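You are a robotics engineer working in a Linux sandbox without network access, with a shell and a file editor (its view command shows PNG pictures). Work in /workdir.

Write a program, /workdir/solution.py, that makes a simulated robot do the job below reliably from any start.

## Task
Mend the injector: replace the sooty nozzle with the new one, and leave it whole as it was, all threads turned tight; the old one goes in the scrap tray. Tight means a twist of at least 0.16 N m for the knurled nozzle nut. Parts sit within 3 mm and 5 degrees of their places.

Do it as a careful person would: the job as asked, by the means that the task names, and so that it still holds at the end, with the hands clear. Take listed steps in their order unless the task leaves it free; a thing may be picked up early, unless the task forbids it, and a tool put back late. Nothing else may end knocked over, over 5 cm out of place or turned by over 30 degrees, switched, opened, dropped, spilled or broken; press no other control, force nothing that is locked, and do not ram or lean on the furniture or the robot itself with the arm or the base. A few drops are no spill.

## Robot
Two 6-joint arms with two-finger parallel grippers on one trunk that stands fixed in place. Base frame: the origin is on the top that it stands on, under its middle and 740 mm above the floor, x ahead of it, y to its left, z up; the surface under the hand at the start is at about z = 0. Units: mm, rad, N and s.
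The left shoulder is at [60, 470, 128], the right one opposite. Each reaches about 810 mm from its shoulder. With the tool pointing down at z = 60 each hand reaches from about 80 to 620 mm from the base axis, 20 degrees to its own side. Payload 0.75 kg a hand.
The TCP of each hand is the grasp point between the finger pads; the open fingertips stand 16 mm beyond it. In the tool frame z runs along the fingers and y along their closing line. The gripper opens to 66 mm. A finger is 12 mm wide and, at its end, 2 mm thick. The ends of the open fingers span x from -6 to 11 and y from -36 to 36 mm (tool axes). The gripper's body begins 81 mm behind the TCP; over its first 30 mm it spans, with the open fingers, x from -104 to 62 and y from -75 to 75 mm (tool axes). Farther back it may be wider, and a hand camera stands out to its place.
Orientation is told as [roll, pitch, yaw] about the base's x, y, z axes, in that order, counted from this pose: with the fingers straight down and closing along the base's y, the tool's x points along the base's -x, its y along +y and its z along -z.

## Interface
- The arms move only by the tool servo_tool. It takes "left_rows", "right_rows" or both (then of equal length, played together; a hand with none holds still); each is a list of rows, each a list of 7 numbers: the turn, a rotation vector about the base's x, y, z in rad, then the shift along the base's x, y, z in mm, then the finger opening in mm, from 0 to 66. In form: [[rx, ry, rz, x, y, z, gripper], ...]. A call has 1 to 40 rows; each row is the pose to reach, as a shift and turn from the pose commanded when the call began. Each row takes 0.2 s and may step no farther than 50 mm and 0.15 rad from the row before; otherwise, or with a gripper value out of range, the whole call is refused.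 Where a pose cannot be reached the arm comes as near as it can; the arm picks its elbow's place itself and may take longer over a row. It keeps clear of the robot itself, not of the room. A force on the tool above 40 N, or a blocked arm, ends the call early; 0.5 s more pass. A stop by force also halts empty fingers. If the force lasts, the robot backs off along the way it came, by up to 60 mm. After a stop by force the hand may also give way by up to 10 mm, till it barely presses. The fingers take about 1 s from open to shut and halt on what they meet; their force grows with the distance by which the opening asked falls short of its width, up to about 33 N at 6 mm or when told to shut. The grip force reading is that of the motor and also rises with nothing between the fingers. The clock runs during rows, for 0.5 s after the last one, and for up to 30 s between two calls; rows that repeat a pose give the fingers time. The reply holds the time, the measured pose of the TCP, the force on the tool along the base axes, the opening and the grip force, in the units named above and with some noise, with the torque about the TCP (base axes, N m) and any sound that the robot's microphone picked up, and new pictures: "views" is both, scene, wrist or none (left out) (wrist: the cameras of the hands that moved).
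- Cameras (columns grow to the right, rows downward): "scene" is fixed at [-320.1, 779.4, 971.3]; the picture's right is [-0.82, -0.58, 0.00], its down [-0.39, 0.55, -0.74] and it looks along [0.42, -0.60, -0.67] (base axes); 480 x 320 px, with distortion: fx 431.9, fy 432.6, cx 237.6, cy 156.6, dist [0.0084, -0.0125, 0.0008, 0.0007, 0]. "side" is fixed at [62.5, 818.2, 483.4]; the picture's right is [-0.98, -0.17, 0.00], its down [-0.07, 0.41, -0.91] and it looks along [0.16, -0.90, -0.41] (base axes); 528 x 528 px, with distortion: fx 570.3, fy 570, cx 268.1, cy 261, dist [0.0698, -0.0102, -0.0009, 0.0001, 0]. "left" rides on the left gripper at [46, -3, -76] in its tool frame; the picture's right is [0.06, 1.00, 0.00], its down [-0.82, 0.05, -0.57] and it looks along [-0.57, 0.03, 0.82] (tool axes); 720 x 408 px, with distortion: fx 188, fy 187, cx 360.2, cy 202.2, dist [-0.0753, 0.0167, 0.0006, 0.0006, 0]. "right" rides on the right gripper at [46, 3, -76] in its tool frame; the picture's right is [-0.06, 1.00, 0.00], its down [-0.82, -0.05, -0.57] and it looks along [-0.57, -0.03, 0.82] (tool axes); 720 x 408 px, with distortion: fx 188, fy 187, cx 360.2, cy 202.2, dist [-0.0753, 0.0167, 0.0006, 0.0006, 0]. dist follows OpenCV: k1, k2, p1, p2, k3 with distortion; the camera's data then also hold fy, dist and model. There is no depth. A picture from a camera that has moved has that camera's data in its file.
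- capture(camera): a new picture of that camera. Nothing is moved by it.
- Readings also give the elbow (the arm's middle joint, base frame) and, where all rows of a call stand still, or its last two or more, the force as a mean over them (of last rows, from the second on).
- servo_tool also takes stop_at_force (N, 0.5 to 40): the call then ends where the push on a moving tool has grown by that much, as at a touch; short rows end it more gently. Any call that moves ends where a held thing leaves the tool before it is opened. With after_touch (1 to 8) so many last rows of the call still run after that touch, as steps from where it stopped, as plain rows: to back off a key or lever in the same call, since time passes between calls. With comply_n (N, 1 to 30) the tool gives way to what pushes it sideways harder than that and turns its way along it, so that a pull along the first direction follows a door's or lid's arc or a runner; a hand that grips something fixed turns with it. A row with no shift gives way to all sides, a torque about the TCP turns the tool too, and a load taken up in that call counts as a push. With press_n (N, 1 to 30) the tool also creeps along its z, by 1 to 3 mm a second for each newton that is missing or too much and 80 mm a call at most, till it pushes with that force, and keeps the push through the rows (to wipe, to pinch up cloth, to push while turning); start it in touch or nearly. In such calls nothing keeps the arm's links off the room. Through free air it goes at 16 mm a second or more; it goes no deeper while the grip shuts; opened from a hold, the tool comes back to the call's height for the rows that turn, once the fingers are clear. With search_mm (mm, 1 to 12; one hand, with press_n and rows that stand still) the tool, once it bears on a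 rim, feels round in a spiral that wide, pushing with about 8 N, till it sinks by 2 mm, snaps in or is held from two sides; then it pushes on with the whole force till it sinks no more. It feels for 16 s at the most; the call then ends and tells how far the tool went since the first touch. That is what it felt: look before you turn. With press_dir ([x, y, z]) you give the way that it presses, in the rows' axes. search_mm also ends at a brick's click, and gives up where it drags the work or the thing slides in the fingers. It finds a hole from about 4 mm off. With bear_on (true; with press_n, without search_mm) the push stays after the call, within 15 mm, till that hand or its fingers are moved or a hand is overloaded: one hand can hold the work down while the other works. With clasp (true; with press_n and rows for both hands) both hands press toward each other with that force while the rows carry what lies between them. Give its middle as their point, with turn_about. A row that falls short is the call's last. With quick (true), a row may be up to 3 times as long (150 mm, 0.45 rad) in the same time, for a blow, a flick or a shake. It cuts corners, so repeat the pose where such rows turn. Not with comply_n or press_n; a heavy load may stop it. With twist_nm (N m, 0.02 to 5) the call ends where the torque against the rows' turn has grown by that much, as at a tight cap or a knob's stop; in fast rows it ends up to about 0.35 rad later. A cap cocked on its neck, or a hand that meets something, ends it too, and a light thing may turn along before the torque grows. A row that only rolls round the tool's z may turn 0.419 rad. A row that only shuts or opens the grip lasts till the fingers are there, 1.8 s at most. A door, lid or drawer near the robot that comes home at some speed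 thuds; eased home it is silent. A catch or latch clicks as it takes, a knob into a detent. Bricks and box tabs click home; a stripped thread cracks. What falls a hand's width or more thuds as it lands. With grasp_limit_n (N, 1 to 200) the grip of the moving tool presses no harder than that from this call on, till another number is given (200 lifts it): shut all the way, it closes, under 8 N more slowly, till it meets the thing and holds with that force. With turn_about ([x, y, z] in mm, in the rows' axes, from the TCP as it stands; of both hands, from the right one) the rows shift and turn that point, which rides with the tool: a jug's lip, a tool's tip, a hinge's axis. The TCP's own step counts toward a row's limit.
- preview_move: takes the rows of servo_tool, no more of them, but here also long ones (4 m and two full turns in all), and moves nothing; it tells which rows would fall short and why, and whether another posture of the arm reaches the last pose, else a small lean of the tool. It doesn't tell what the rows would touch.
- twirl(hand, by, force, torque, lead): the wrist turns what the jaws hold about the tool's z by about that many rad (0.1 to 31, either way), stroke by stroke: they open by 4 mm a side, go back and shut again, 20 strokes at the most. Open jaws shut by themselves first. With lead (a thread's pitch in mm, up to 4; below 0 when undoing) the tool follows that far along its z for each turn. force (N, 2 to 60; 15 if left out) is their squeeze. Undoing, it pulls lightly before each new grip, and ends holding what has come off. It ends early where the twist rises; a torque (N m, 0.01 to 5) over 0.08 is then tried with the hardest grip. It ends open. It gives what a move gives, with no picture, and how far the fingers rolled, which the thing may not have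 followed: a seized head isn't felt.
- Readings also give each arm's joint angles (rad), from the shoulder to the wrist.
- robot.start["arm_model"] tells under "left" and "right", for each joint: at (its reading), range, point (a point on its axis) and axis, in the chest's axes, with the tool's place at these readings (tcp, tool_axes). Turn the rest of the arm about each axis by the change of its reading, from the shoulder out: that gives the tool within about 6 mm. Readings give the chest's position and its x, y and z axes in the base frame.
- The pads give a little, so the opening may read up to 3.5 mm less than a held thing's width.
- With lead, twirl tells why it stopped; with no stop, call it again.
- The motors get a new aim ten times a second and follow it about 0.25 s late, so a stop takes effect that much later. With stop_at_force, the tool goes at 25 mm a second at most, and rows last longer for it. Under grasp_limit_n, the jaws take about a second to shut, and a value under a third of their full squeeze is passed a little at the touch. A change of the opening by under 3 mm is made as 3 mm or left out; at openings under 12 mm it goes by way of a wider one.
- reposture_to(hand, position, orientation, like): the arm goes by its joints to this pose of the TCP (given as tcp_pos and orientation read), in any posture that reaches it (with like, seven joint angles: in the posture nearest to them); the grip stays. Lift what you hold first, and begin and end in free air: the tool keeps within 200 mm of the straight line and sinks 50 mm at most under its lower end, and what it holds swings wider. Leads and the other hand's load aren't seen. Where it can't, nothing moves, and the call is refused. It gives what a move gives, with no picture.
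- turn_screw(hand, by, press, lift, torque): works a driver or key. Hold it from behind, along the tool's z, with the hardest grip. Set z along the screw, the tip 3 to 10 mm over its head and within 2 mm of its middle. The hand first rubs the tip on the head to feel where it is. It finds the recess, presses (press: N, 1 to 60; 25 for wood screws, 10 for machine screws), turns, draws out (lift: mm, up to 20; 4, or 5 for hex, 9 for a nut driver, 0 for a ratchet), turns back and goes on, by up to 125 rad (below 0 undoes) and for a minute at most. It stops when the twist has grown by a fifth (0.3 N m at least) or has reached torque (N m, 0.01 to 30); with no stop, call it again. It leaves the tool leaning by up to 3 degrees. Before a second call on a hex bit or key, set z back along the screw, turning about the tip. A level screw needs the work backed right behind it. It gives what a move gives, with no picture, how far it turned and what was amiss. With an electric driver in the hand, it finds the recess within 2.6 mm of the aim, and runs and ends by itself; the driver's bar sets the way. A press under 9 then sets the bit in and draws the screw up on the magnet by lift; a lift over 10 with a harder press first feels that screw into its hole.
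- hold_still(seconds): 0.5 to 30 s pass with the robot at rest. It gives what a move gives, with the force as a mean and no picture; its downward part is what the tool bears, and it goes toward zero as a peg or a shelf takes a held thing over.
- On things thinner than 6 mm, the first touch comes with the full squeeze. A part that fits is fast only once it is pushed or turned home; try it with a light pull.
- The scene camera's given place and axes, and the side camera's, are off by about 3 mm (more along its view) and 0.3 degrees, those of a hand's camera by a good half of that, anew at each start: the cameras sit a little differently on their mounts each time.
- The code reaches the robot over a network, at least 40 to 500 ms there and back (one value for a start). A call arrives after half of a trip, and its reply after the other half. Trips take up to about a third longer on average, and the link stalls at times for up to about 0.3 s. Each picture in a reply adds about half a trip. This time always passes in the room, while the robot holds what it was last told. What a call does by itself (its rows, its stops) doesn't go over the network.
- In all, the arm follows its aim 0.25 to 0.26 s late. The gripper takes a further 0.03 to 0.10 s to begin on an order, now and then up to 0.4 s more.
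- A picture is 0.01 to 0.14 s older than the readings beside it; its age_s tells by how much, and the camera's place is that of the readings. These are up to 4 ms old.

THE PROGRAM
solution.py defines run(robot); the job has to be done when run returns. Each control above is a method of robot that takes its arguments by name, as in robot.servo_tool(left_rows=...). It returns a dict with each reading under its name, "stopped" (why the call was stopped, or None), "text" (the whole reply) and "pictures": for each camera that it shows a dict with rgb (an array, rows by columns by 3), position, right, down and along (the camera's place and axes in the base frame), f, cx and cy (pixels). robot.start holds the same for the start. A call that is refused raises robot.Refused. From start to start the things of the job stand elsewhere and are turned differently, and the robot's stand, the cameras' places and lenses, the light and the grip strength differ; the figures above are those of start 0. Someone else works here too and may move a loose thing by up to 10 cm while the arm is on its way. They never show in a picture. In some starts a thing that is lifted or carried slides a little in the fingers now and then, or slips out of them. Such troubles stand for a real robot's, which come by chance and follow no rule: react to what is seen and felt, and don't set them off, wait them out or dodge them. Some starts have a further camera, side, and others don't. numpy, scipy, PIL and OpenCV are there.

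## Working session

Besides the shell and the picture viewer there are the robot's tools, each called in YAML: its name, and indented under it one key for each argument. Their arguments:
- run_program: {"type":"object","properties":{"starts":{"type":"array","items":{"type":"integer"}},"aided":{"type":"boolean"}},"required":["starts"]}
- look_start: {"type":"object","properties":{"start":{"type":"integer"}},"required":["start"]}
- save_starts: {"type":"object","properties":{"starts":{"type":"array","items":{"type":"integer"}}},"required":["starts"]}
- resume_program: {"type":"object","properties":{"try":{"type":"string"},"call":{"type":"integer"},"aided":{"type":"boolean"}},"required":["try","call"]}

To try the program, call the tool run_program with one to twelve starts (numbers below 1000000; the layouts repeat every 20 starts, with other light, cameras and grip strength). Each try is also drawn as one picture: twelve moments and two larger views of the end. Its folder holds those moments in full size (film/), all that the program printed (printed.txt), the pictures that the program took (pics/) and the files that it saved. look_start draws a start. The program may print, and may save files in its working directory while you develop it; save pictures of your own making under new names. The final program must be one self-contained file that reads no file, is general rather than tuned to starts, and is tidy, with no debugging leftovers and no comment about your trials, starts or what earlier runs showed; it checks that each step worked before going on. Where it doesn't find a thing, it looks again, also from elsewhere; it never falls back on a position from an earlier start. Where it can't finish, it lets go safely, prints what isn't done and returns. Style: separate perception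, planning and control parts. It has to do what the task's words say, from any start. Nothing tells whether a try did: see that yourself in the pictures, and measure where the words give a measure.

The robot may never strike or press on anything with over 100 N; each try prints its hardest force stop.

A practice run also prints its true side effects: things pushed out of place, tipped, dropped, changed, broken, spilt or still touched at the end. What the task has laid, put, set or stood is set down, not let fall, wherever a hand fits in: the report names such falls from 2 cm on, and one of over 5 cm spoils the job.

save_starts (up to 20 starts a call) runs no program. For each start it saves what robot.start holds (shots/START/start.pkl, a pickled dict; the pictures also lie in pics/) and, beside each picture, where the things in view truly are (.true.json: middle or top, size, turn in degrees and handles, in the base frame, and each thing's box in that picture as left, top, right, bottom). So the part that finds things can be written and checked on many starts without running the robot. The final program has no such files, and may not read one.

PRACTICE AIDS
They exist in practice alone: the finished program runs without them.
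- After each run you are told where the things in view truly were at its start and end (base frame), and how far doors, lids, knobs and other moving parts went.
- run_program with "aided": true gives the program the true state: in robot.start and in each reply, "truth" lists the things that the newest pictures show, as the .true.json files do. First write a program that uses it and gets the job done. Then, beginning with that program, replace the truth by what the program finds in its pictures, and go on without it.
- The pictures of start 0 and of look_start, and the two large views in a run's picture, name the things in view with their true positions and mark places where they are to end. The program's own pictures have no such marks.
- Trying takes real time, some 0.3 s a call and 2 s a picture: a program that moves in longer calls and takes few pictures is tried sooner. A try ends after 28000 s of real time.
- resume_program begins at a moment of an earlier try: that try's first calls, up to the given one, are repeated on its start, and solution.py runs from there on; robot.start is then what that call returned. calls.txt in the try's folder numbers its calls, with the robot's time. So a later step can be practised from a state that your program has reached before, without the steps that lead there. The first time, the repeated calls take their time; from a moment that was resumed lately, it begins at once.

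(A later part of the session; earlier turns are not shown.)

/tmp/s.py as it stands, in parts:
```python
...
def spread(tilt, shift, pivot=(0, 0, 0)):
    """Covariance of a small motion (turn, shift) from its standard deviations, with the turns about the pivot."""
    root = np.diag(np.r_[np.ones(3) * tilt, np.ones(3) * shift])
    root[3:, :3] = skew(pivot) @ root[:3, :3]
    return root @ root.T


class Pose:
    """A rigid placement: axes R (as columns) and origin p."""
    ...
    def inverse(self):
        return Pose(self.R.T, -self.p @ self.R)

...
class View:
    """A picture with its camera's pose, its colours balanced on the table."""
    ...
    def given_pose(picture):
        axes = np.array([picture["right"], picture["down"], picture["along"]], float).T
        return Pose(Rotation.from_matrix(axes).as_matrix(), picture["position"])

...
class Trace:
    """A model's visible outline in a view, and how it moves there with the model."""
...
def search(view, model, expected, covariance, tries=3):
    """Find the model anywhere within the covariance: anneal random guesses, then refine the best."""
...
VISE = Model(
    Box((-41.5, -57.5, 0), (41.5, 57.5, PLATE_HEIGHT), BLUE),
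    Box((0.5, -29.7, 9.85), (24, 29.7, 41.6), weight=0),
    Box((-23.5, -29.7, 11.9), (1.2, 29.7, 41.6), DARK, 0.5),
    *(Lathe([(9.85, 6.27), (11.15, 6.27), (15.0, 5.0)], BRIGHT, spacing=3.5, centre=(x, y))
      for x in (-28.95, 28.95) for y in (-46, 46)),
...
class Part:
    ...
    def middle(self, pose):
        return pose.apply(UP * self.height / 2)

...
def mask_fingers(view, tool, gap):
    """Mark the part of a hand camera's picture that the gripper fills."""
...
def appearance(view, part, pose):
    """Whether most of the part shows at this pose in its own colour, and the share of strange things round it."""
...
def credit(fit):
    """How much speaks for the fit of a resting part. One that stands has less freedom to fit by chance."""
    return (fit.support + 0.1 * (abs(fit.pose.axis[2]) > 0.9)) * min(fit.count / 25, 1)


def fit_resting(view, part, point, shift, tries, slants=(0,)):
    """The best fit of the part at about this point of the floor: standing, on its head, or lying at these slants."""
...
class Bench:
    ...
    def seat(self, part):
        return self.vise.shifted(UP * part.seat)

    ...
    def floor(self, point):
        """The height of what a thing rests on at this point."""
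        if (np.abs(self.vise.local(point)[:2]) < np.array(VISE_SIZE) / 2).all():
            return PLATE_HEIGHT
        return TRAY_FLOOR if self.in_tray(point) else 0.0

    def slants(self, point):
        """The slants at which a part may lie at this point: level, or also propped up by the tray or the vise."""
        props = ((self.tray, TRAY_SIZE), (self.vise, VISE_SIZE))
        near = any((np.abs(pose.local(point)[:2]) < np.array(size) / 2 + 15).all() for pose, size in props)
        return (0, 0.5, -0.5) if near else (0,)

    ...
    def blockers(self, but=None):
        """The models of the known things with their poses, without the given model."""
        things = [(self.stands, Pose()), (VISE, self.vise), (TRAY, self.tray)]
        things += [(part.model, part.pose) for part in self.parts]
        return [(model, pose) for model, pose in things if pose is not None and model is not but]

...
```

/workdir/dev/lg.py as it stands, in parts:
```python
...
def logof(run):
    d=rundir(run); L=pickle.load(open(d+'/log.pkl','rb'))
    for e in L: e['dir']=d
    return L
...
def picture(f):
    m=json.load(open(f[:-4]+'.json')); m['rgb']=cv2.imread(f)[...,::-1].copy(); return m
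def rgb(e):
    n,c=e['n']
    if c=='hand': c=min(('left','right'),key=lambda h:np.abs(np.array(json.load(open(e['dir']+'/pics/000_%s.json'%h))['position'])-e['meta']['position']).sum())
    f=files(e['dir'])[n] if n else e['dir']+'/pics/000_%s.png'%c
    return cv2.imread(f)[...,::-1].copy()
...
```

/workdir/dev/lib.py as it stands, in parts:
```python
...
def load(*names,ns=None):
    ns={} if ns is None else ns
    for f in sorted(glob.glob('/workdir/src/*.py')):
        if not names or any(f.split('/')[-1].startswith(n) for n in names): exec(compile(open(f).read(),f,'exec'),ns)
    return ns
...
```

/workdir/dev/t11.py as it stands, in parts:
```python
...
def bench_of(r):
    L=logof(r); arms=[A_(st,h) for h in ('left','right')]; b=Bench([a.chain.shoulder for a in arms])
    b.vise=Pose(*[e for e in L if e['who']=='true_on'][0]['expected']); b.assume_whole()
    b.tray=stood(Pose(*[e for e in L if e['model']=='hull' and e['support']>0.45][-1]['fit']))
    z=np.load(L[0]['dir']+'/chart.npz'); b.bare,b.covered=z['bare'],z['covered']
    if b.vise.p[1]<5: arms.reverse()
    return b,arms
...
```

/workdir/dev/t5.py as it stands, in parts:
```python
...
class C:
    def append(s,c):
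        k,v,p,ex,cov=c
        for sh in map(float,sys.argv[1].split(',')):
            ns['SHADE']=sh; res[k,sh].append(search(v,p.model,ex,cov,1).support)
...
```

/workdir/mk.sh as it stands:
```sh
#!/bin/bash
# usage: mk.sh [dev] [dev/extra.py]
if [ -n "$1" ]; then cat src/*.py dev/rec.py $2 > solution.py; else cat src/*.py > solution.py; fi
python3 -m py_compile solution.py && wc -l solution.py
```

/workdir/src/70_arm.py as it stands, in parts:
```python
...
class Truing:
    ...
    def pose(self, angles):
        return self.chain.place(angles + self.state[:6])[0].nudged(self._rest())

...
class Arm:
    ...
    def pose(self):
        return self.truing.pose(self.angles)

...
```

run_program:
  starts: [400,401,402,403,404,405,406,407,408,409]

```text
start 400: the program ran to its end; ended at 654 s after 475 calls; force stops 0; side effects: none; picture: runs/033_start400/film.png
truly, at the start (base frame, mm): new nozzle middle [330.0, -35.0, 27.0], turned -24.0 degrees; copper sealing sleeve middle [275.0, 50.0, 127.0], turned -90.0 degrees; knurled nozzle nut middle [275.0, 50.0, 97.0], turned -90.0 degrees; sooty nozzle middle [275.0, 50.0, 121.0], turned -90.0 degrees; scrap top [203.0, 234.0, 4.0], turned -89.0 degrees; scrap tray middle [203.0, 234.0, 13.0], turned -89.0 degrees; leaflet middle [566.0, -75.0, 133.0], turned -100.0 degrees; drive gear middle [370.0, 614.0, 29.0], turned -90.0 degrees; pump vane middle [290.0, 593.0, 16.0], turned -90.0 degrees; pump vane middle [290.0, 631.0, 16.0], turned -90.0 degrees; brass thumb nut middle [220.0, 620.0, 8.0], turned -90.0 degrees
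truly, at the end (base frame, mm): nozzle spacer middle [275.0, 50.0, 90.0], turned -89.0 degrees; new nozzle middle [275.0, 50.0, 121.0], turned 141.0 degrees; copper sealing sleeve middle [274.0, 51.0, 127.0], turned -99.0 degrees; knurled nozzle nut middle [275.0, 50.0, 97.0], turned 3.0 degrees; sooty nozzle middle [204.0, 229.0, 31.0], turned -43.0 degrees; scrap top [203.0, 234.0, 4.0], turned -89.0 degrees; scrap tray middle [203.0, 234.0, 13.0], turned -89.0 degrees
While trying to put the new nozzle on: the new nozzle is not in the fingers.
The injector is mended, and the sooty nozzle is in the scrap tray.

start 401: the program ran to its end; ended at 739 s after 435 calls; force stops 0; side effects: none; picture: runs/033_start401/film.png
truly, at the start (base frame, mm): new nozzle middle [194.0, 6.0, 27.0], turned -108.0 degrees; copper sealing sleeve middle [275.0, 50.0, 127.0], turned -90.0 degrees; knurled nozzle nut middle [275.0, 50.0, 97.0], turned -90.0 degrees; sooty nozzle middle [275.0, 50.0, 121.0], turned -90.0 degrees; scrap top [250.0, 230.0, 4.0], turned -76.0 degrees; scrap tray middle [250.0, 230.0, 13.0], turned -76.0 degrees; leaflet middle [552.0, -55.0, 133.0], turned -81.0 degrees; drive gear middle [370.0, 614.0, 29.0], turned -90.0 degrees; pump vane middle [290.0, 593.0, 16.0], turned -90.0 degrees; pump vane middle [290.0, 631.0, 16.0], turned -90.0 degrees; brass thumb nut middle [220.0, 620.0, 8.0], turned -90.0 degrees; shaft rack middle [370.0, 650.0, 13.0], turned -90.0 degrees; vane rack middle [290.0, 650.0, 6.0], turned -90.0 degrees
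truly, at the end (base frame, mm): new nozzle middle [275.0, 50.0, 121.0], turned 168.0 degrees; copper sealing sleeve middle [275.0, 51.0, 127.0], turned -101.0 degrees; knurled nozzle nut middle [275.0, 50.0, 97.0], turned -4.0 degrees; sooty nozzle middle [251.0, 230.0, 31.0], turned -33.0 degrees; scrap top [250.0, 230.0, 4.0], turned -76.0 degrees; scrap tray middle [250.0, 230.0, 13.0], turned -76.0 degrees; drive gear middle [370.0, 614.0, 29.0], turned -90.0 degrees; brass thumb nut middle [220.0, 620.0, 8.0], turned -90.0 degrees; vane rack middle [290.0, 650.0, 6.0], turned -90.0 degrees; shaft rack middle [370.0, 650.0, 13.0], turned -90.0 degrees; pump rotor middle [370.0, 686.0, 26.0], turned -90.0 degrees
The injector is mended, and the sooty nozzle is in the scrap tray.

start 402: the program ran to its end; ended at 729 s after 500 calls; force stops 0; side effects: none; picture: runs/033_start402/film.png
truly, at the start (base frame, mm): new nozzle middle [318.0, -87.0, 27.0], turned 16.0 degrees; copper sealing sleeve middle [175.0, -50.0, 127.0], turned -90.0 degrees; knurled nozzle nut middle [175.0, -50.0, 97.0], turned -90.0 degrees; sooty nozzle middle [175.0, -50.0, 121.0], turned -90.0 degrees; scrap top [202.0, 125.0, 4.0], turned -51.0 degrees; scrap tray middle [202.0, 125.0, 13.0], turned -51.0 degrees; leaflet middle [484.0, -45.0, 133.0], turned -94.0 degrees
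truly, at the end (base frame, mm): new nozzle middle [175.0, -50.0, 121.0], turned -55.0 degrees; copper sealing sleeve middle [174.0, -50.0, 127.0], turned -97.0 degrees; knurled nozzle nut middle [175.0, -50.0, 97.0], turned 99.0 degrees; sooty nozzle middle [204.0, 122.0, 31.0], turned -139.0 degrees; scrap top [202.0, 125.0, 4.0], turned -51.0 degrees; drive gear middle [270.0, 514.0, 29.0], turned -90.0 degrees; shaft rack middle [270.0, 550.0, 13.0], turned -90.0 degrees; pump rotor middle [270.0, 586.0, 26.0], turned -90.0 degrees; vane rack middle [190.0, 550.0, 6.0], turned -90.0 degrees; scrap tray middle [202.0, 125.0, 13.0], turned -51.0 degrees
The injector is mended, and the sooty nozzle is in the scrap tray.

start 403: the program ran to its end; ended at 591 s after 465 calls; force stops 0; side effects: none; picture: runs/033_start403/film.png
truly, at the start (base frame, mm): new nozzle middle [132.0, -80.0, 27.0], turned 127.0 degrees; copper sealing sleeve middle [225.0, -50.0, 127.0], turned -90.0 degrees; knurled nozzle nut middle [225.0, -50.0, 97.0], turned -90.0 degrees; sooty nozzle middle [225.0, -50.0, 121.0], turned -90.0 degrees; scrap top [164.0, 110.0, 4.0], turned -110.0 degrees; leaflet middle [467.0, -71.0, 133.0], turned -70.0 degrees; scrap tray middle [164.0, 110.0, 13.0], turned -110.0 degrees
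truly, at the end (base frame, mm): new nozzle middle [225.0, -50.0, 121.0], turned 140.0 degrees; copper sealing sleeve middle [224.0, -50.0, 127.0], turned -91.0 degrees; knurled nozzle nut middle [225.0, -50.0, 97.0], turned 98.0 degrees; sooty nozzle middle [164.0, 111.0, 31.0], turned -50.0 degrees; scrap top [164.0, 110.0, 4.0], turned -110.0 degrees; drive gear middle [320.0, 514.0, 29.0], turned -90.0 degrees; pump vane middle [240.0, 493.0, 16.0], turned -90.0 degrees; pump vane middle [240.0, 531.0, 16.0], turned -90.0 degrees; brass thumb nut middle [170.0, 520.0, 8.0], turned -90.0 degrees; vane rack middle [240.0, 550.0, 6.0], turned -90.0 degrees; pump rotor middle [320.0, 586.0, 26.0], turned -90.0 degrees; shaft rack middle [320.0, 550.0, 13.0], turned -90.0 degrees; scrap tray middle [164.0, 110.0, 13.0], turned -110.0 degrees
The injector is mended, and the sooty nozzle is in the scrap tray.

start 404: the program ran to its end; ended at 1151 s after 463 calls; force stops 10, the hardest at 54 N; side effects: ij nut on the floor; picture: runs/033_start404/film.png
truly, at the start (base frame, mm): new nozzle middle [138.0, -193.0, 27.0], turned -163.0 degrees; copper sealing sleeve middle [225.0, -50.0, 127.0], turned -90.0 degrees; knurled nozzle nut middle [225.0, -50.0, 97.0], turned -90.0 degrees; sooty nozzle middle [225.0, -50.0, 121.0], turned -90.0 degrees; scrap top [137.0, 132.0, 4.0], turned -125.0 degrees; drive gear middle [320.0, 514.0, 29.0], turned -90.0 degrees; leaflet middle [433.0, -92.0, 133.0], turned -80.0 degrees; pump rotor middle [320.0, 586.0, 26.0], turned -90.0 degrees; shaft rack middle [320.0, 550.0, 13.0], turned -90.0 degrees; pump vane middle [240.0, 493.0, 16.0], turned -90.0 degrees; pump vane middle [240.0,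 531.0, 16.0], turned -90.0 degrees; vane rack middle [240.0, 550.0, 6.0], turned -90.0 degrees; brass thumb nut middle [170.0, 520.0, 8.0], turned -90.0 degrees; leaflet middle [529.0, 750.0, 133.0], turned -90.0 degrees; feed pump block middle [250.0, 750.0, 41.0], turned -90.0 degrees
truly, at the end (base frame, mm): nozzle spacer middle [225.0, -50.0, 90.0], turned -89.0 degrees; new nozzle middle [226.0, -50.0, 121.0], turned -177.0 degrees; copper sealing sleeve middle [226.0, -175.0, 6.0], turned -117.0 degrees; sooty nozzle middle [140.0, 130.0, 31.0], turned -69.0 degrees; scrap top [137.0, 131.0, 4.0], turned -125.0 degrees; drive gear middle [320.0, 514.0, 29.0], turned -90.0 degrees; pump vane middle [240.0, 493.0, 16.0], turned -90.0 degrees; pump vane middle [240.0, 531.0, 16.0], turned -90.0 degrees; brass thumb nut middle [170.0, 520.0, 8.0], turned -90.0 degrees; vane rack middle [240.0, 550.0, 6.0], turned -90.0 degrees; shaft rack middle [320.0, 550.0, 13.0], turned -90.0 degrees; pump rotor middle [320.0, 586.0, 26.0], turned -90.0 degrees; leaflet middle [433.0, -92.0, 133.0], turned -80.0 degrees; scrap tray middle [137.0, 131.0, 13.0], turned -125.0 degrees
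While trying to put the nut on: the nut is not in the fingers.
While trying to put the nut on: the nut is the other way round.
While trying to put the nut on: the nut is the other way round.
While trying to put the nut on: the left hand met something.
While trying to put the nut on: the left hand met something.
While trying to put the nut on: something is in the way of the fingers at the nut.
While trying to put the nut on: the left hand met something.
While trying to put the nut on: the left hand met something.
While trying to put the nut on: the left hand met something.
While trying to put the nut on: the left hand met something.
While trying to put the nut on: the left hand met something.
While trying to put the nut on: the left hand met something.
While trying to put the nut on: the left hand met something.
While trying to put the nut on: the left hand met something.
While trying to put the nut on: something is in the way of the fingers at the nut.
Stopped, as too much has gone wrong. Not done: look the injector over; put the nut on; turn the nut tight; put the sleeve on.

start 405: the program ran to its end; ended at 636 s after 437 calls; force stops 0; side effects: none; picture: runs/033_start405/film.png
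truly, at the start (base frame, mm): new nozzle middle [127.0, -104.0, 27.0], turned 177.0 degrees; copper sealing sleeve middle [225.0, -100.0, 127.0], turned -90.0 degrees; knurled nozzle nut middle [225.0, -100.0, 97.0], turned -90.0 degrees; sooty nozzle middle [225.0, -100.0, 121.0], turned -90.0 degrees; scrap top [157.0, 115.0, 4.0], turned -74.0 degrees; drive gear middle [320.0, 464.0, 29.0], turned -90.0 degrees; pump rotor middle [320.0, 536.0, 26.0], turned -90.0 degrees; shaft rack middle [320.0, 500.0, 13.0], turned -90.0 degrees; pump vane middle [240.0, 481.0, 16.0], turned -90.0 degrees; pump vane middle [240.0, 443.0, 16.0], turned -90.0 degrees; vane rack middle [240.0, 500.0, 6.0], turned -90.0 degrees; brass thumb nut middle [170.0, 470.0, 8.0], turned -90.0 degrees; leaflet middle [515.0, -82.0, 133.0], turned -79.0 degrees; feed pump block middle [250.0, 700.0, 41.0], turned -90.0 degrees; leaflet middle [528.0, 700.0, 133.0], turned -90.0 degrees
truly, at the end (base frame, mm): new nozzle middle [225.0, -100.0, 121.0], turned -147.0 degrees; copper sealing sleeve middle [225.0, -101.0, 127.0], turned -81.0 degrees; knurled nozzle nut middle [225.0, -100.0, 97.0], turned 3.0 degrees; sooty nozzle middle [157.0, 116.0, 31.0], turned -79.0 degrees; scrap top [157.0, 115.0, 4.0], turned -74.0 degrees; drive gear middle [320.0, 464.0, 29.0], turned -90.0 degrees; pump vane middle [240.0, 443.0, 16.0], turned -90.0 degrees; pump vane middle [240.0, 481.0, 16.0], turned -90.0 degrees; pump rotor middle [320.0, 536.0, 26.0], turned -90.0 degrees; brass thumb nut middle [170.0, 470.0, 8.0], turned -90.0 degrees; vane rack middle [240.0, 500.0, 6.0], turned -90.0 degrees; shaft rack middle [320.0, 500.0, 13.0], turned -90.0 degrees; feed pump block middle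 [250.0, 700.0, 41.0], turned -90.0 degrees; scrap tray middle [157.0, 115.0, 13.0], turned -74.0 degrees
The injector is mended, and the sooty nozzle is in the scrap tray.

start 406: the program ran to its end; ended at 596 s after 461 calls; force stops 0; side effects: none; picture: runs/033_start406/film.png
truly, at the start (base frame, mm): new nozzle middle [342.0, -104.0, 27.0], turned -79.0 degrees; copper sealing sleeve middle [225.0, 0.0, 127.0], turned -90.0 degrees; knurled nozzle nut middle [225.0, 0.0, 97.0], turned -90.0 degrees; sooty nozzle middle [225.0, 0.0, 121.0], turned -90.0 degrees; scrap top [110.0, 202.0, 4.0], turned -110.0 degrees; leaflet middle [552.0, -84.0, 133.0], turned -75.0 degrees; scrap tray middle [110.0, 202.0, 13.0], turned -110.0 degrees
truly, at the end (base frame, mm): new nozzle middle [224.0, 0.0, 121.0], turned -53.0 degrees; copper sealing sleeve middle [224.0, 0.0, 127.0], turned -79.0 degrees; knurled nozzle nut middle [225.0, 0.0, 97.0], turned -22.0 degrees; sooty nozzle middle [113.0, 204.0, 31.0], turned -56.0 degrees; scrap top [110.0, 201.0, 4.0], turned -110.0 degrees; drive gear middle [320.0, 564.0, 29.0], turned -90.0 degrees; pump vane middle [240.0, 581.0, 16.0], turned -90.0 degrees; brass thumb nut middle [170.0, 570.0, 8.0], turned -90.0 degrees; shaft rack middle [320.0, 600.0, 13.0], turned -90.0 degrees; vane rack middle [240.0, 600.0, 6.0], turned -90.0 degrees; scrap tray middle [110.0, 201.0, 13.0], turned -110.0 degrees
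The injector is mended, and the sooty nozzle is in the scrap tray.

start 407: the program ran to its end; ended at 532 s after 394 calls; force stops 0; side effects: none; picture: runs/033_start407/film.png
truly, at the start (base frame, mm): new nozzle middle [171.0, -62.0, 27.0], turned 21.0 degrees; copper sealing sleeve middle [275.0, -100.0, 127.0], turned -90.0 degrees; knurled nozzle nut middle [275.0, -100.0, 97.0], turned -90.0 degrees; sooty nozzle middle [275.0, -100.0, 121.0], turned -90.0 degrees; scrap top [276.0, 109.0, 4.0], turned -103.0 degrees; drive gear middle [370.0, 464.0, 29.0], turned -90.0 degrees; pump rotor middle [370.0, 536.0, 26.0], turned -90.0 degrees; pump vane middle [290.0, 481.0, 16.0], turned -90.0 degrees; pump vane middle [290.0, 443.0, 16.0], turned -90.0 degrees; shaft rack middle [370.0, 500.0, 13.0], turned -90.0 degrees; vane rack middle [290.0, 500.0, 6.0], turned -90.0 degrees; brass thumb nut middle [220.0, 470.0, 8.0], turned -90.0 degrees; leaflet middle [562.0, -72.0, 133.0], turned -92.0 degrees; feed pump block middle [300.0, 700.0, 41.0], turned -90.0 degrees; scrap tray middle [276.0, 109.0, 13.0], turned -103.0 degrees; leaflet middle [579.0, 700.0, 133.0], turned -90.0 degrees
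truly, at the end (base frame, mm): new nozzle middle [275.0, -100.0, 121.0], turned 5.0 degrees; copper sealing sleeve middle [275.0, -100.0, 127.0], turned -90.0 degrees; knurled nozzle nut middle [275.0, -100.0, 97.0], turned -23.0 degrees; sooty nozzle middle [276.0, 111.0, 31.0], turned -105.0 degrees; scrap top [276.0, 109.0, 4.0], turned -103.0 degrees; pump vane middle [290.0, 443.0, 16.0], turned -90.0 degrees; drive gear middle [370.0, 464.0, 29.0], turned -90.0 degrees; pump vane middle [290.0, 481.0, 16.0], turned -90.0 degrees; brass thumb nut middle [220.0, 470.0, 8.0], turned -90.0 degrees; vane rack middle [290.0, 500.0, 6.0], turned -90.0 degrees; pump rotor middle [370.0, 536.0, 26.0], turned -90.0 degrees; shaft rack middle [370.0, 500.0, 13.0], turned -90.0 degrees; scrap tray middle [276.0, 109.0, 13.0], turned -103.0 degrees; feed pump block middle [300.0, 700.0, 41.0], turned -90.0 degrees
While trying to put the sooty nozzle in the scrap tray: the sooty nozzle is not in the fingers.
The injector is mended, and the sooty nozzle is in the scrap tray.

start 408: the program ran to its end; ended at 575 s after 409 calls; force stops 0; side effects: none; picture: runs/033_start408/film.png
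truly, at the start (base frame, mm): new nozzle middle [105.0, -75.0, 27.0], turned -167.0 degrees; copper sealing sleeve middle [175.0, 50.0, 127.0], turned -90.0 degrees; knurled nozzle nut middle [175.0, 50.0, 97.0], turned -90.0 degrees; sooty nozzle middle [175.0, 50.0, 121.0], turned -90.0 degrees; scrap top [41.0, 152.0, 4.0], turned -104.0 degrees; drive gear middle [270.0, 614.0, 29.0], turned -90.0 degrees; leaflet middle [434.0, 13.0, 133.0], turned -103.0 degrees; pump vane middle [190.0, 593.0, 16.0], turned -90.0 degrees; shaft rack middle [270.0, 650.0, 13.0], turned -90.0 degrees; pump vane middle [190.0, 631.0, 16.0], turned -90.0 degrees; pump rotor middle [270.0, 686.0, 26.0], turned -90.0 degrees
truly, at the end (base frame, mm): new nozzle middle [175.0, 50.0, 121.0], turned 171.0 degrees; copper sealing sleeve middle [174.0, 50.0, 127.0], turned -100.0 degrees; knurled nozzle nut middle [175.0, 50.0, 97.0], turned -105.0 degrees; sooty nozzle middle [42.0, 150.0, 31.0], turned -45.0 degrees; scrap top [41.0, 152.0, 4.0], turned -104.0 degrees; drive gear middle [270.0, 614.0, 29.0], turned -90.0 degrees; pump vane middle [190.0, 593.0, 16.0], turned -90.0 degrees; pump vane middle [190.0, 631.0, 16.0], turned -90.0 degrees; shaft rack middle [270.0, 650.0, 13.0], turned -90.0 degrees; brass thumb nut middle [120.0, 620.0, 8.0], turned -90.0 degrees; pump rotor middle [270.0, 686.0, 26.0], turned -90.0 degrees; vane rack middle [190.0, 650.0, 6.0], turned -90.0 degrees
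The injector is mended, and the sooty nozzle is in the scrap tray.

start 409: the program ran to its end; ended at 590 s after 376 calls; force stops 0; side effects: none; picture: runs/033_start409/film.png
truly, at the start (base frame, mm): new nozzle middle [366.0, 3.0, 27.0], turned 44.0 degrees; copper sealing sleeve middle [275.0, 0.0, 127.0], turned -90.0 degrees; knurled nozzle nut middle [275.0, 0.0, 97.0], turned -90.0 degrees; sooty nozzle middle [275.0, 0.0, 121.0], turned -90.0 degrees; scrap top [298.0, 221.0, 4.0], turned -62.0 degrees; leaflet middle [506.0, -38.0, 133.0], turned -91.0 degrees; scrap tray middle [298.0, 221.0, 13.0], turned -62.0 degrees
truly, at the end (base frame, mm): new nozzle middle [275.0, 0.0, 121.0], turned 164.0 degrees; copper sealing sleeve middle [275.0, 1.0, 127.0], turned -65.0 degrees; knurled nozzle nut middle [275.0, 0.0, 97.0], turned 7.0 degrees; sooty nozzle middle [298.0, 221.0, 31.0], turned -14.0 degrees; scrap top [298.0, 220.0, 4.0], turned -62.0 degrees; pump vane middle [290.0, 543.0, 16.0], turned -90.0 degrees; brass thumb nut middle [220.0, 570.0, 8.0], turned -90.0 degrees; drive gear middle [370.0, 564.0, 29.0], turned -90.0 degrees; pump vane middle [290.0, 581.0, 16.0], turned -90.0 degrees; scrap tray middle [298.0, 220.0, 13.0], turned -62.0 degrees; vane rack middle [290.0, 600.0, 6.0], turned -90.0 degrees; shaft rack middle [370.0, 600.0, 13.0], turned -90.0 degrees; pump rotor middle [370.0, 636.0, 26.0], turned -90.0 degrees
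The injector is mended, and the sooty nozzle is in the scrap tray.
```

View /workdir/runs/033_start404/film.png

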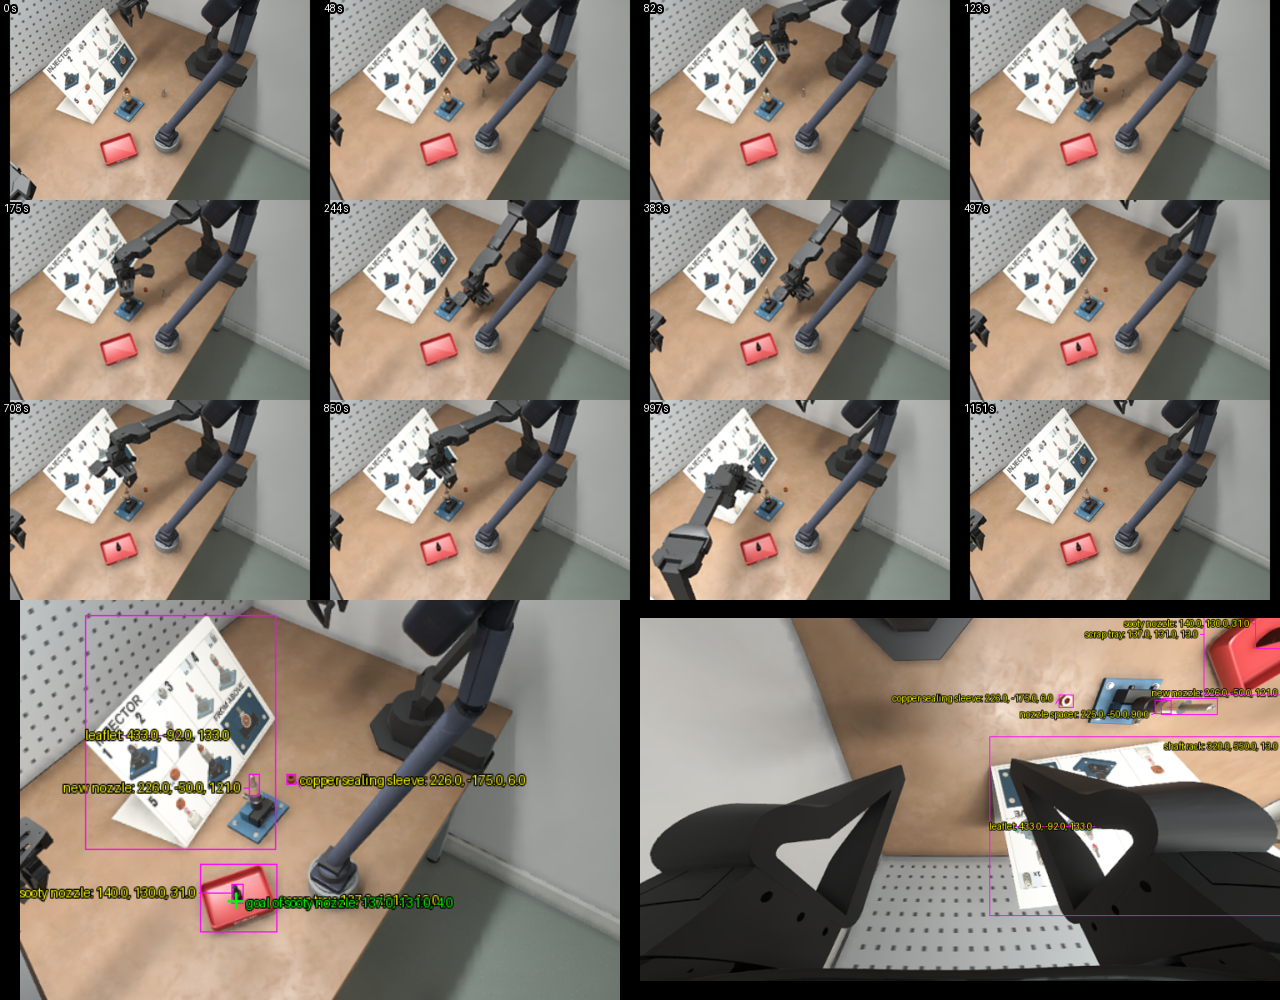

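```bash
cd /workdir; cat runs/033_start404/printed.txt | head -30; ls runs/033_start404/pics | grep png | tail -85 | tr '\n' ' '; grep capture runs/033_start404/calls.txt | tail -85 | awk '{printf "%s:%s ",$1,$2}'
```

```text
While trying to put the nut on: the nut is not in the fingers.
While trying to put the nut on: the nut is the other way round.
While trying to put the nut on: the nut is the other way round.
While trying to put the nut on: the left hand met something.
While trying to put the nut on: the left hand met something.
While trying to put the nut on: something is in the way of the fingers at the nut.
While trying to put the nut on: the left hand met something.
While trying to put the nut on: the left hand met something.
While trying to put the nut on: the left hand met something.
While trying to put the nut on: the left hand met something.
While trying to put the nut on: the left hand met something.
While trying to put the nut on: the left hand met something.
While trying to put the nut on: the left hand met something.
While trying to put the nut on: the left hand met something.
While trying to put the nut on: something is in the way of the fingers at the nut.
Stopped, as too much has gone wrong. Not done: look the injector over; put the nut on; turn the nut tight; put the sleeve on.
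122_right.png 129_right.png 139_right.png 141_right.png 151_right.png 174_right.png 179_right.png 182_right.png 187_right.png 191_right.png 195_left.png 197_left.png 199_left.png 201_left.png 205_left.png 207_left.png 211_left.png 217_left.png 221_left.png 223_left.png 225_left.png 230_left.png 235_left.png 240_right.png 242_right.png 245_right.png 252_right.png 255_right.png 261_right.png 263_right.png 265_right.png 274_right.png 279_right.png 282_right.png 284_right.png 289_right.png 293_right.png 298_right.png 300_right.png 302_right.png 304_right.png 307_right.png 308_scene.png 309_side.png 312_left.png 317_right.png 322_right.png 325_right.png 327_right.png 329_right.png 331_right.png 332_scene.png 333_side.png 336_left.png 342_right.png 345_right.png 351_left.png 356_right.png 362_left.png 367_right.png 373_left.png 379_right.png 385_left.png 391_right.png 397_left.png 399_left.png 408_right.png 414_left.png 420_right.png 426_left.png 432_right.png 438_left.png 444_right.png 450_left.png 456_right.png 462_left.png 468_right.png 474_left.png 480_right.png 485_left.png 492_right.png 497_left.png 504_right.png 509_left.png 511_left.png 100:165.6 106:178.6 114:196.6 116:199.8 125:209.4 146:231.9 151:241.2 153:244.0 158:248.9 162:254.5 165:264.2 167:266.5 169:269.2 171:271.3 174:276.2 176:278.5 180:282.2 186:288.4 189:295.1 191:297.2 193:300.0 198:304.8 202:310.3 207:321.4 209:324.7 211:327.3 218:334.3 221:338.5 226:346.9 228:349.2 230:351.5 239:360.8 243:366.6 246:371.9 248:374.6 253:379.4 256:383.6 261:394.0 263:398.3 265:400.6 267:403.4 269:405.4 270:405.7 271:406.0 274:427.1 278:443.7 282:451.7 285:457.4 287:459.8 289:462.6 291:464.7 292:465.0 293:465.2 296:488.6 301:504.9 304:509.8 309:541.7 314:555.7 319:585.3 324:599.0 329:629.8 335:646.0 340:675.4 346:691.7 351:720.8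 353:723.4 362:742.1 367:771.6 373:787.8 378:817.1 384:833.3 389:862.5 395:878.9 400:908.1 406:924.5 411:953.7 417:969.9 422:999.2 428:1015.7 433:1044.9 439:1061.1 444:1090.2 450:1106.5 455:1135.6 457:1138.2 
```

```bash
cd /workdir; python3 - <<'E'
import cv2,numpy as np,json
d='runs/033_start404/pics/'
n=['293_right','298_right','300_right','308_scene','312_left','317_right','336_left','342_right','345_right','351_left','397_left','399_left']
ims=[]
for k in n:
    im=cv2.imread(d+k+'.png'); m=json.load(open(d+k+'.json')); im=cv2.resize(im,(540,306)); cv2.putText(im,k+' '+str(np.round(m['position'])),(5,18),0,0.55,(0,255,255),2); ims.append(im)
cv2.imwrite('v/a.png',np.vstack([np.hstack(ims[i:i+3]) for i in range(0,12,3)]))
E
```

```text
(no output)
```

View /workdir/v/a.png

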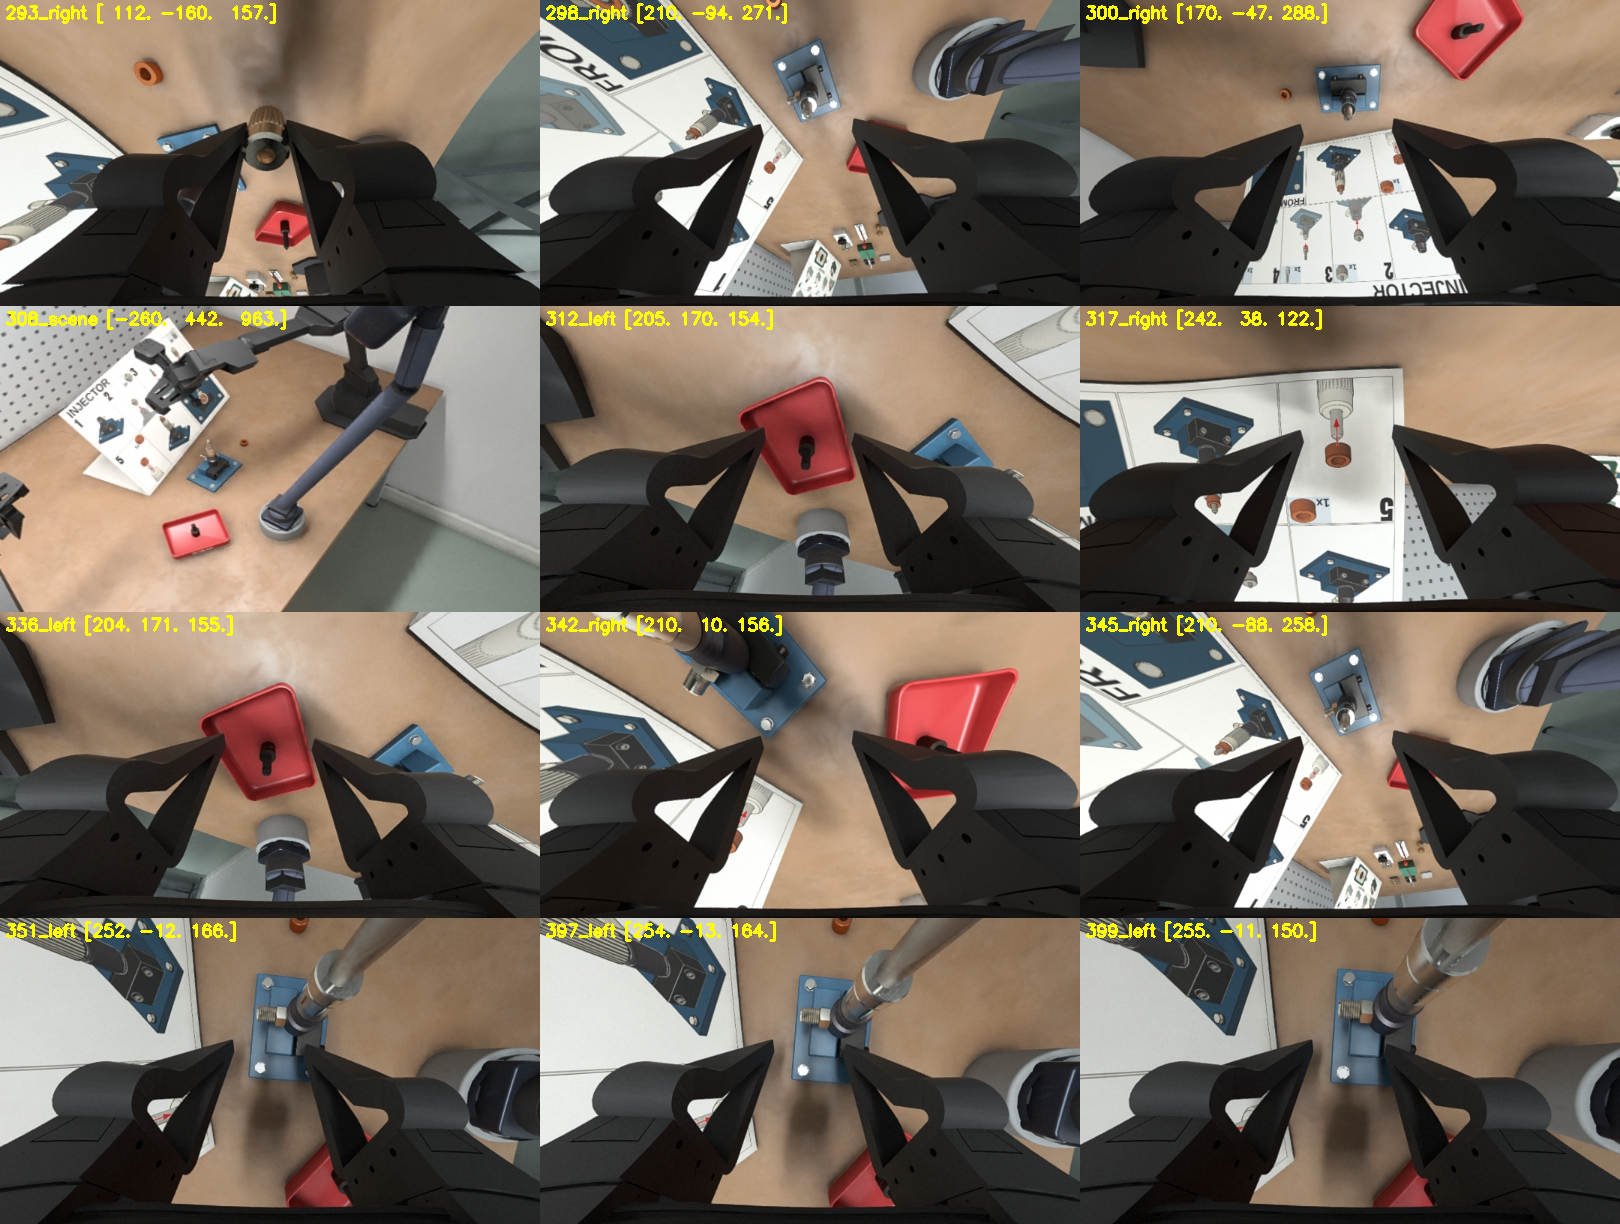

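```bash
cd /workdir; ./mk.sh dev
```

```text
2328 solution.py
```

run_program:
  starts: [404]
  aided: true

```text
start 404: the program ran to its end; ended at 653 s after 447 calls; force stops 0; side effects: none; picture: runs/034_start404/film.png
truly, at the start (base frame, mm): new nozzle middle [138.0, -193.0, 27.0], turned -163.0 degrees; copper sealing sleeve middle [225.0, -50.0, 127.0], turned -90.0 degrees; knurled nozzle nut middle [225.0, -50.0, 97.0], turned -90.0 degrees; sooty nozzle middle [225.0, -50.0, 121.0], turned -90.0 degrees; scrap top [137.0, 132.0, 4.0], turned -125.0 degrees; drive gear middle [320.0, 514.0, 29.0], turned -90.0 degrees; leaflet middle [433.0, -92.0, 133.0], turned -80.0 degrees; pump rotor middle [320.0, 586.0, 26.0], turned -90.0 degrees; shaft rack middle [320.0, 550.0, 13.0], turned -90.0 degrees; pump vane middle [240.0, 493.0, 16.0], turned -90.0 degrees; pump vane middle [240.0, 531.0, 16.0], turned -90.0 degrees; vane rack middle [240.0, 550.0, 6.0], turned -90.0 degrees; brass thumb nut middle [170.0, 520.0, 8.0], turned -90.0 degrees; leaflet middle [529.0, 750.0, 133.0], turned -90.0 degrees; feed pump block middle [250.0, 750.0, 41.0], turned -90.0 degrees
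truly, at the end (base frame, mm): nozzle spacer middle [225.0, -50.0, 90.0], turned -90.0 degrees; new nozzle middle [225.0, -50.0, 121.0], turned -172.0 degrees; copper sealing sleeve middle [225.0, -51.0, 127.0], turned -98.0 degrees; knurled nozzle nut middle [225.0, -50.0, 97.0], turned 91.0 degrees; sooty nozzle middle [136.0, 124.0, 31.0], turned -62.0 degrees; scrap top [137.0, 131.0, 4.0], turned -125.0 degrees; drive gear middle [320.0, 514.0, 29.0], turned -90.0 degrees; pump vane middle [240.0, 493.0, 16.0], turned -90.0 degrees; pump vane middle [240.0, 531.0, 16.0], turned -90.0 degrees; brass thumb nut middle [170.0, 520.0, 8.0], turned -90.0 degrees; vane rack middle [240.0, 550.0, 6.0], turned -90.0 degrees; shaft rack middle [320.0, 550.0, 13.0], turned -90.0 degrees; pump rotor middle [320.0, 586.0, 26.0], turned -90.0 degrees; scrap tray middle [137.0, 131.0, 13.0], turned -125.0 degrees; leaflet middle [433.0, -92.0, 133.0], turned -80.0 degrees
While trying to put the nut on: the nut is not in its place.
The injector is mended, and the sooty nozzle is in the scrap tray.
time 653 calls 447 pics 87 cpu 52
```

```bash
cd /workdir/dev; sed -n 30,60p lg.py; cat lib.py | head -40; cat > t19.py <<'E'
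from t11 import *
b,arms=bench_of('034_start404'); L=logof('034_start404')
b.sooty.pose=Pose(*[e for e in L if e['model']=='sooty nozzle' and e['who']=='spot'][-1]['fit']); b.new.pose=b.seat(b.new); b.nut.pose=None
b.sleeve.pose=Pose(*[e for e in L if e['model']=='sleeve' and e['who']=='spot' and e['fit'][1][2]<50][0]['fit']); b.whole=False
print(b.vise.p,b.tray.p,b.sooty.pose.p,b.sleeve.pose.p)
def hv(name,gap=66):
    m=picture('/workdir/runs/033_start404/pics/%s.png'%name); hand=name.split('_')[1]
    es=[e for e in L if e['who']=='true_on' and e['tool'] and (e['meta']['position'][1]-e['cam'][1][1])!=0 and np.linalg.norm(np.array(e['meta']['position'])-m['position'])<200]
    v=View(m); best=None
    for e in sorted(es,key=lambda e:np.linalg.norm(np.array(e['meta']['position'])-m['position']))[:8:2]:
        g=View.given_pose(e['meta']); c=Pose(*e['cam']); G=View.given_pose(m)
        v=View(m,Pose(c.R@g.R.T@G.R,G.p+c.p-g.p)); mask_fingers(v,v.pose@Pose(*e['tool'][:2]),gap); v.blockers=b.blockers(but=VISE)
        f=search(v,VISE,b.vise,spread(0.04,10),6)
        if best is None or f.merit>best[0].merit: best=f,v
    f,v=best; print(name,'vise',round(f.support,2),f.count)
    if f.support>.5: v.pose=b.vise@f.pose.inverse()@v.pose
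    v.blockers=b.blockers(); return v
if __name__=='__main__':
  ims=[]
  for n,gap in (('342_right',66),('351_left',53),('399_left',53)):
    v=hv(n,gap); print(v.pose.p); best=[]
    for x in range(215,290,15):
        for y in range(0,60,15):
            p=np.array([x,y,0.]); p[2]=b.floor(p)
            f=fit_resting(v,b.nut,p,6,1,b.slants(p)); best.append((credit(f),f))
    best.sort(key=lambda t:-t[0]); im=v.rgb.copy()
    for c,f in best[:4]: print('%.2f'%c,'%.2f'%f.support,f.count,b.nut.middle(f.pose),f.pose.axis,appearance(v,b.nut,f.pose))
    im=cv2.resize(im,None,fx=3,fy=3,interpolation=cv2.INTER_CUBIC)
    for p in Trace(v,b.nut.model,best[0][1].pose).pixels: cv2.circle(im,tuple(((p+.5)*3).astype(int)),1,(0,255,0),-1)
    ims.append(im[150:900,750:1400])
  cv2.imwrite('../v/a.png',np.hstack(ims)[...,::-1])
E
python3 t19.py
```

```text
    v.blockers=[(model(n),Pose(*p)) for n,p in e['blockers']]
    return v
def show(v): return np.clip(v.image[::-1,::-1,::-1]*255,0,255).astype(np.uint8)
if __name__=='__main__':
    # lg.py RUN i,j,k [cols] [size]: fit overlays; prefix f for the full picture, e to add the expected pose, r for raw
    L=logof(sys.argv[1]); ims=[]; labels=[]; size=int(sys.argv[4]) if len(sys.argv)>4 else 320
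    for k in sys.argv[2].split(','):
        e=L[int(k.lstrip('fer'))]; v=view(e); m=model(e['model'],e['tool'][2] if e['tool'] else 66)
        if k[0]=='f':
            im=np.clip(v.image[...,::-1]*255,0,255).astype(np.uint8)
            for u in Trace(v,m,Pose(*e['fit'])).pixels: im[int(round(u[1])),int(round(u[0]))]=(0,255,0)
            ims.append(cv2.resize(im[::-1,::-1],(720,408)))
        else: ims.append(overlay(ns,v,[(m,Pose(*e['fit']))]+([(m,Pose(*e['expected']))] if k[0]=='e' else []),size,dots=k[0]!='r'))
        labels.append('%s %s %.2f'%(k,e['model'],e['support']))
    sheet(ims,int(sys.argv[3]) if len(sys.argv)>3 else 4,labels=labels)
import glob,pickle,sys
def load(*names,ns=None):
    ns={} if ns is None else ns
    for f in sorted(glob.glob('/workdir/src/*.py')):
        if not names or any(f.split('/')[-1].startswith(n) for n in names): exec(compile(open(f).read(),f,'exec'),ns)
    return ns
def overlay(ns,view,items,size=470,pad=10,flip=True,dots=True):
    import cv2,numpy as np
    us=[ns['Trace'](view,m,p).pixels for m,p in items]
    u=np.concatenate(us)
    if len(u)==0: return np.zeros((size,size,3),np.uint8)
    c=(u.min(0)+u.max(0))/2; h=(u.max(0)-u.min(0)).max()/2+pad; z=size/(2*h)
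    M=np.array([[z,0,size/2-c[0]*z],[0,z,size/2-c[1]*z]])
    im=cv2.warpAffine(np.clip(view.image[...,::-1]*255,0,255).astype(np.uint8),M,(size,size),flags=cv2.INTER_CUBIC)
    for k,u in enumerate(us if dots else []):
        for q in u*z+M[:,2]: cv2.circle(im,(int(round(q[0])),int(round(q[1]))),1,[(0,255,0),(255,0,255),(255,255,0)][k%3],-1)
    return np.ascontiguousarray(im[::-1,::-1]) if flip else im
def sheet(ims,cols,path='/workdir/v/a.png',labels=None):
    import cv2,numpy as np
    ims=[np.ascontiguousarray(i) for i in ims]
    if labels:
        for i,l in zip(ims,labels): cv2.putText(i,str(l),(4,16),0,0.5,(0,0,0),3); cv2.putText(i,str(l),(4,16),0,0.5,(0,255,255),1)
    ims=ims+[ims[0]*0]*(-len(ims)%cols)
    cv2.imwrite(path,np.vstack([np.hstack(ims[i:i+cols]) for i in range(0,len(ims),cols)]))
[228.65 -47.41   0.  ] [139.97 130.37  -0.  ] [141.69 128.47   3.63] [ 229.3  -171.83   -0.91]
342_right vise 0.8 119
[209.55  14.34 155.91]
0.66 0.66 101 [248.93 -14.17  24.53] [ 0.03 -1.   -0.  ] (np.True_, np.float64(0.0))
0.65 0.65 101 [249.01 -14.19  24.33] [ 0.03 -1.   -0.  ] (np.True_, np.float64(0.0))
0.65 0.65 114 [237.64  -4.86  26.07] [-0.92  0.01 -0.39] (np.True_, np.float64(0.0))
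0.63 0.63 101 [248.74 -14.21  24.7 ] [ 0.03 -1.   -0.  ] (np.True_, np.float64(0.0))
351_left vise 0.87 102
[255.72 -12.74 165.19]
0.89 0.89 77 [239.37 -19.41  37.11] [-0.02 -0.99 -0.14] (np.True_, np.float64(0.0))
0.78 0.78 86 [240.82 -17.92  26.14] [-0.02 -0.99 -0.14] (np.True_, np.float64(0.0))
0.72 0.82 22 [211.85 -18.89  24.38] [ 0.25 -0.97 -0.  ] (False, 1.0)
0.69 0.69 94 [240.21 -16.77  22.99] [ 0.04 -0.98 -0.18] (False, 1.0)
399_left vise 0.88 100
[257.17 -11.78 149.14]
0.68 0.68 112 [240.56 -17.68  23.33] [0.03 0.99 0.14] (False, 1.0)
0.66 0.66 52 [239.97 -17.82  13.98] [ 0.04 -1.   -0.  ] (False, 1.0)
0.65 0.65 31 [212.24 -16.88  24.72] [0.06 1.   0.  ] (False, 1.0)
0.64 0.64 33 [212.79 -17.98  22.64] [-0.05 -0.89 -0.45] (False, 1.0)
```

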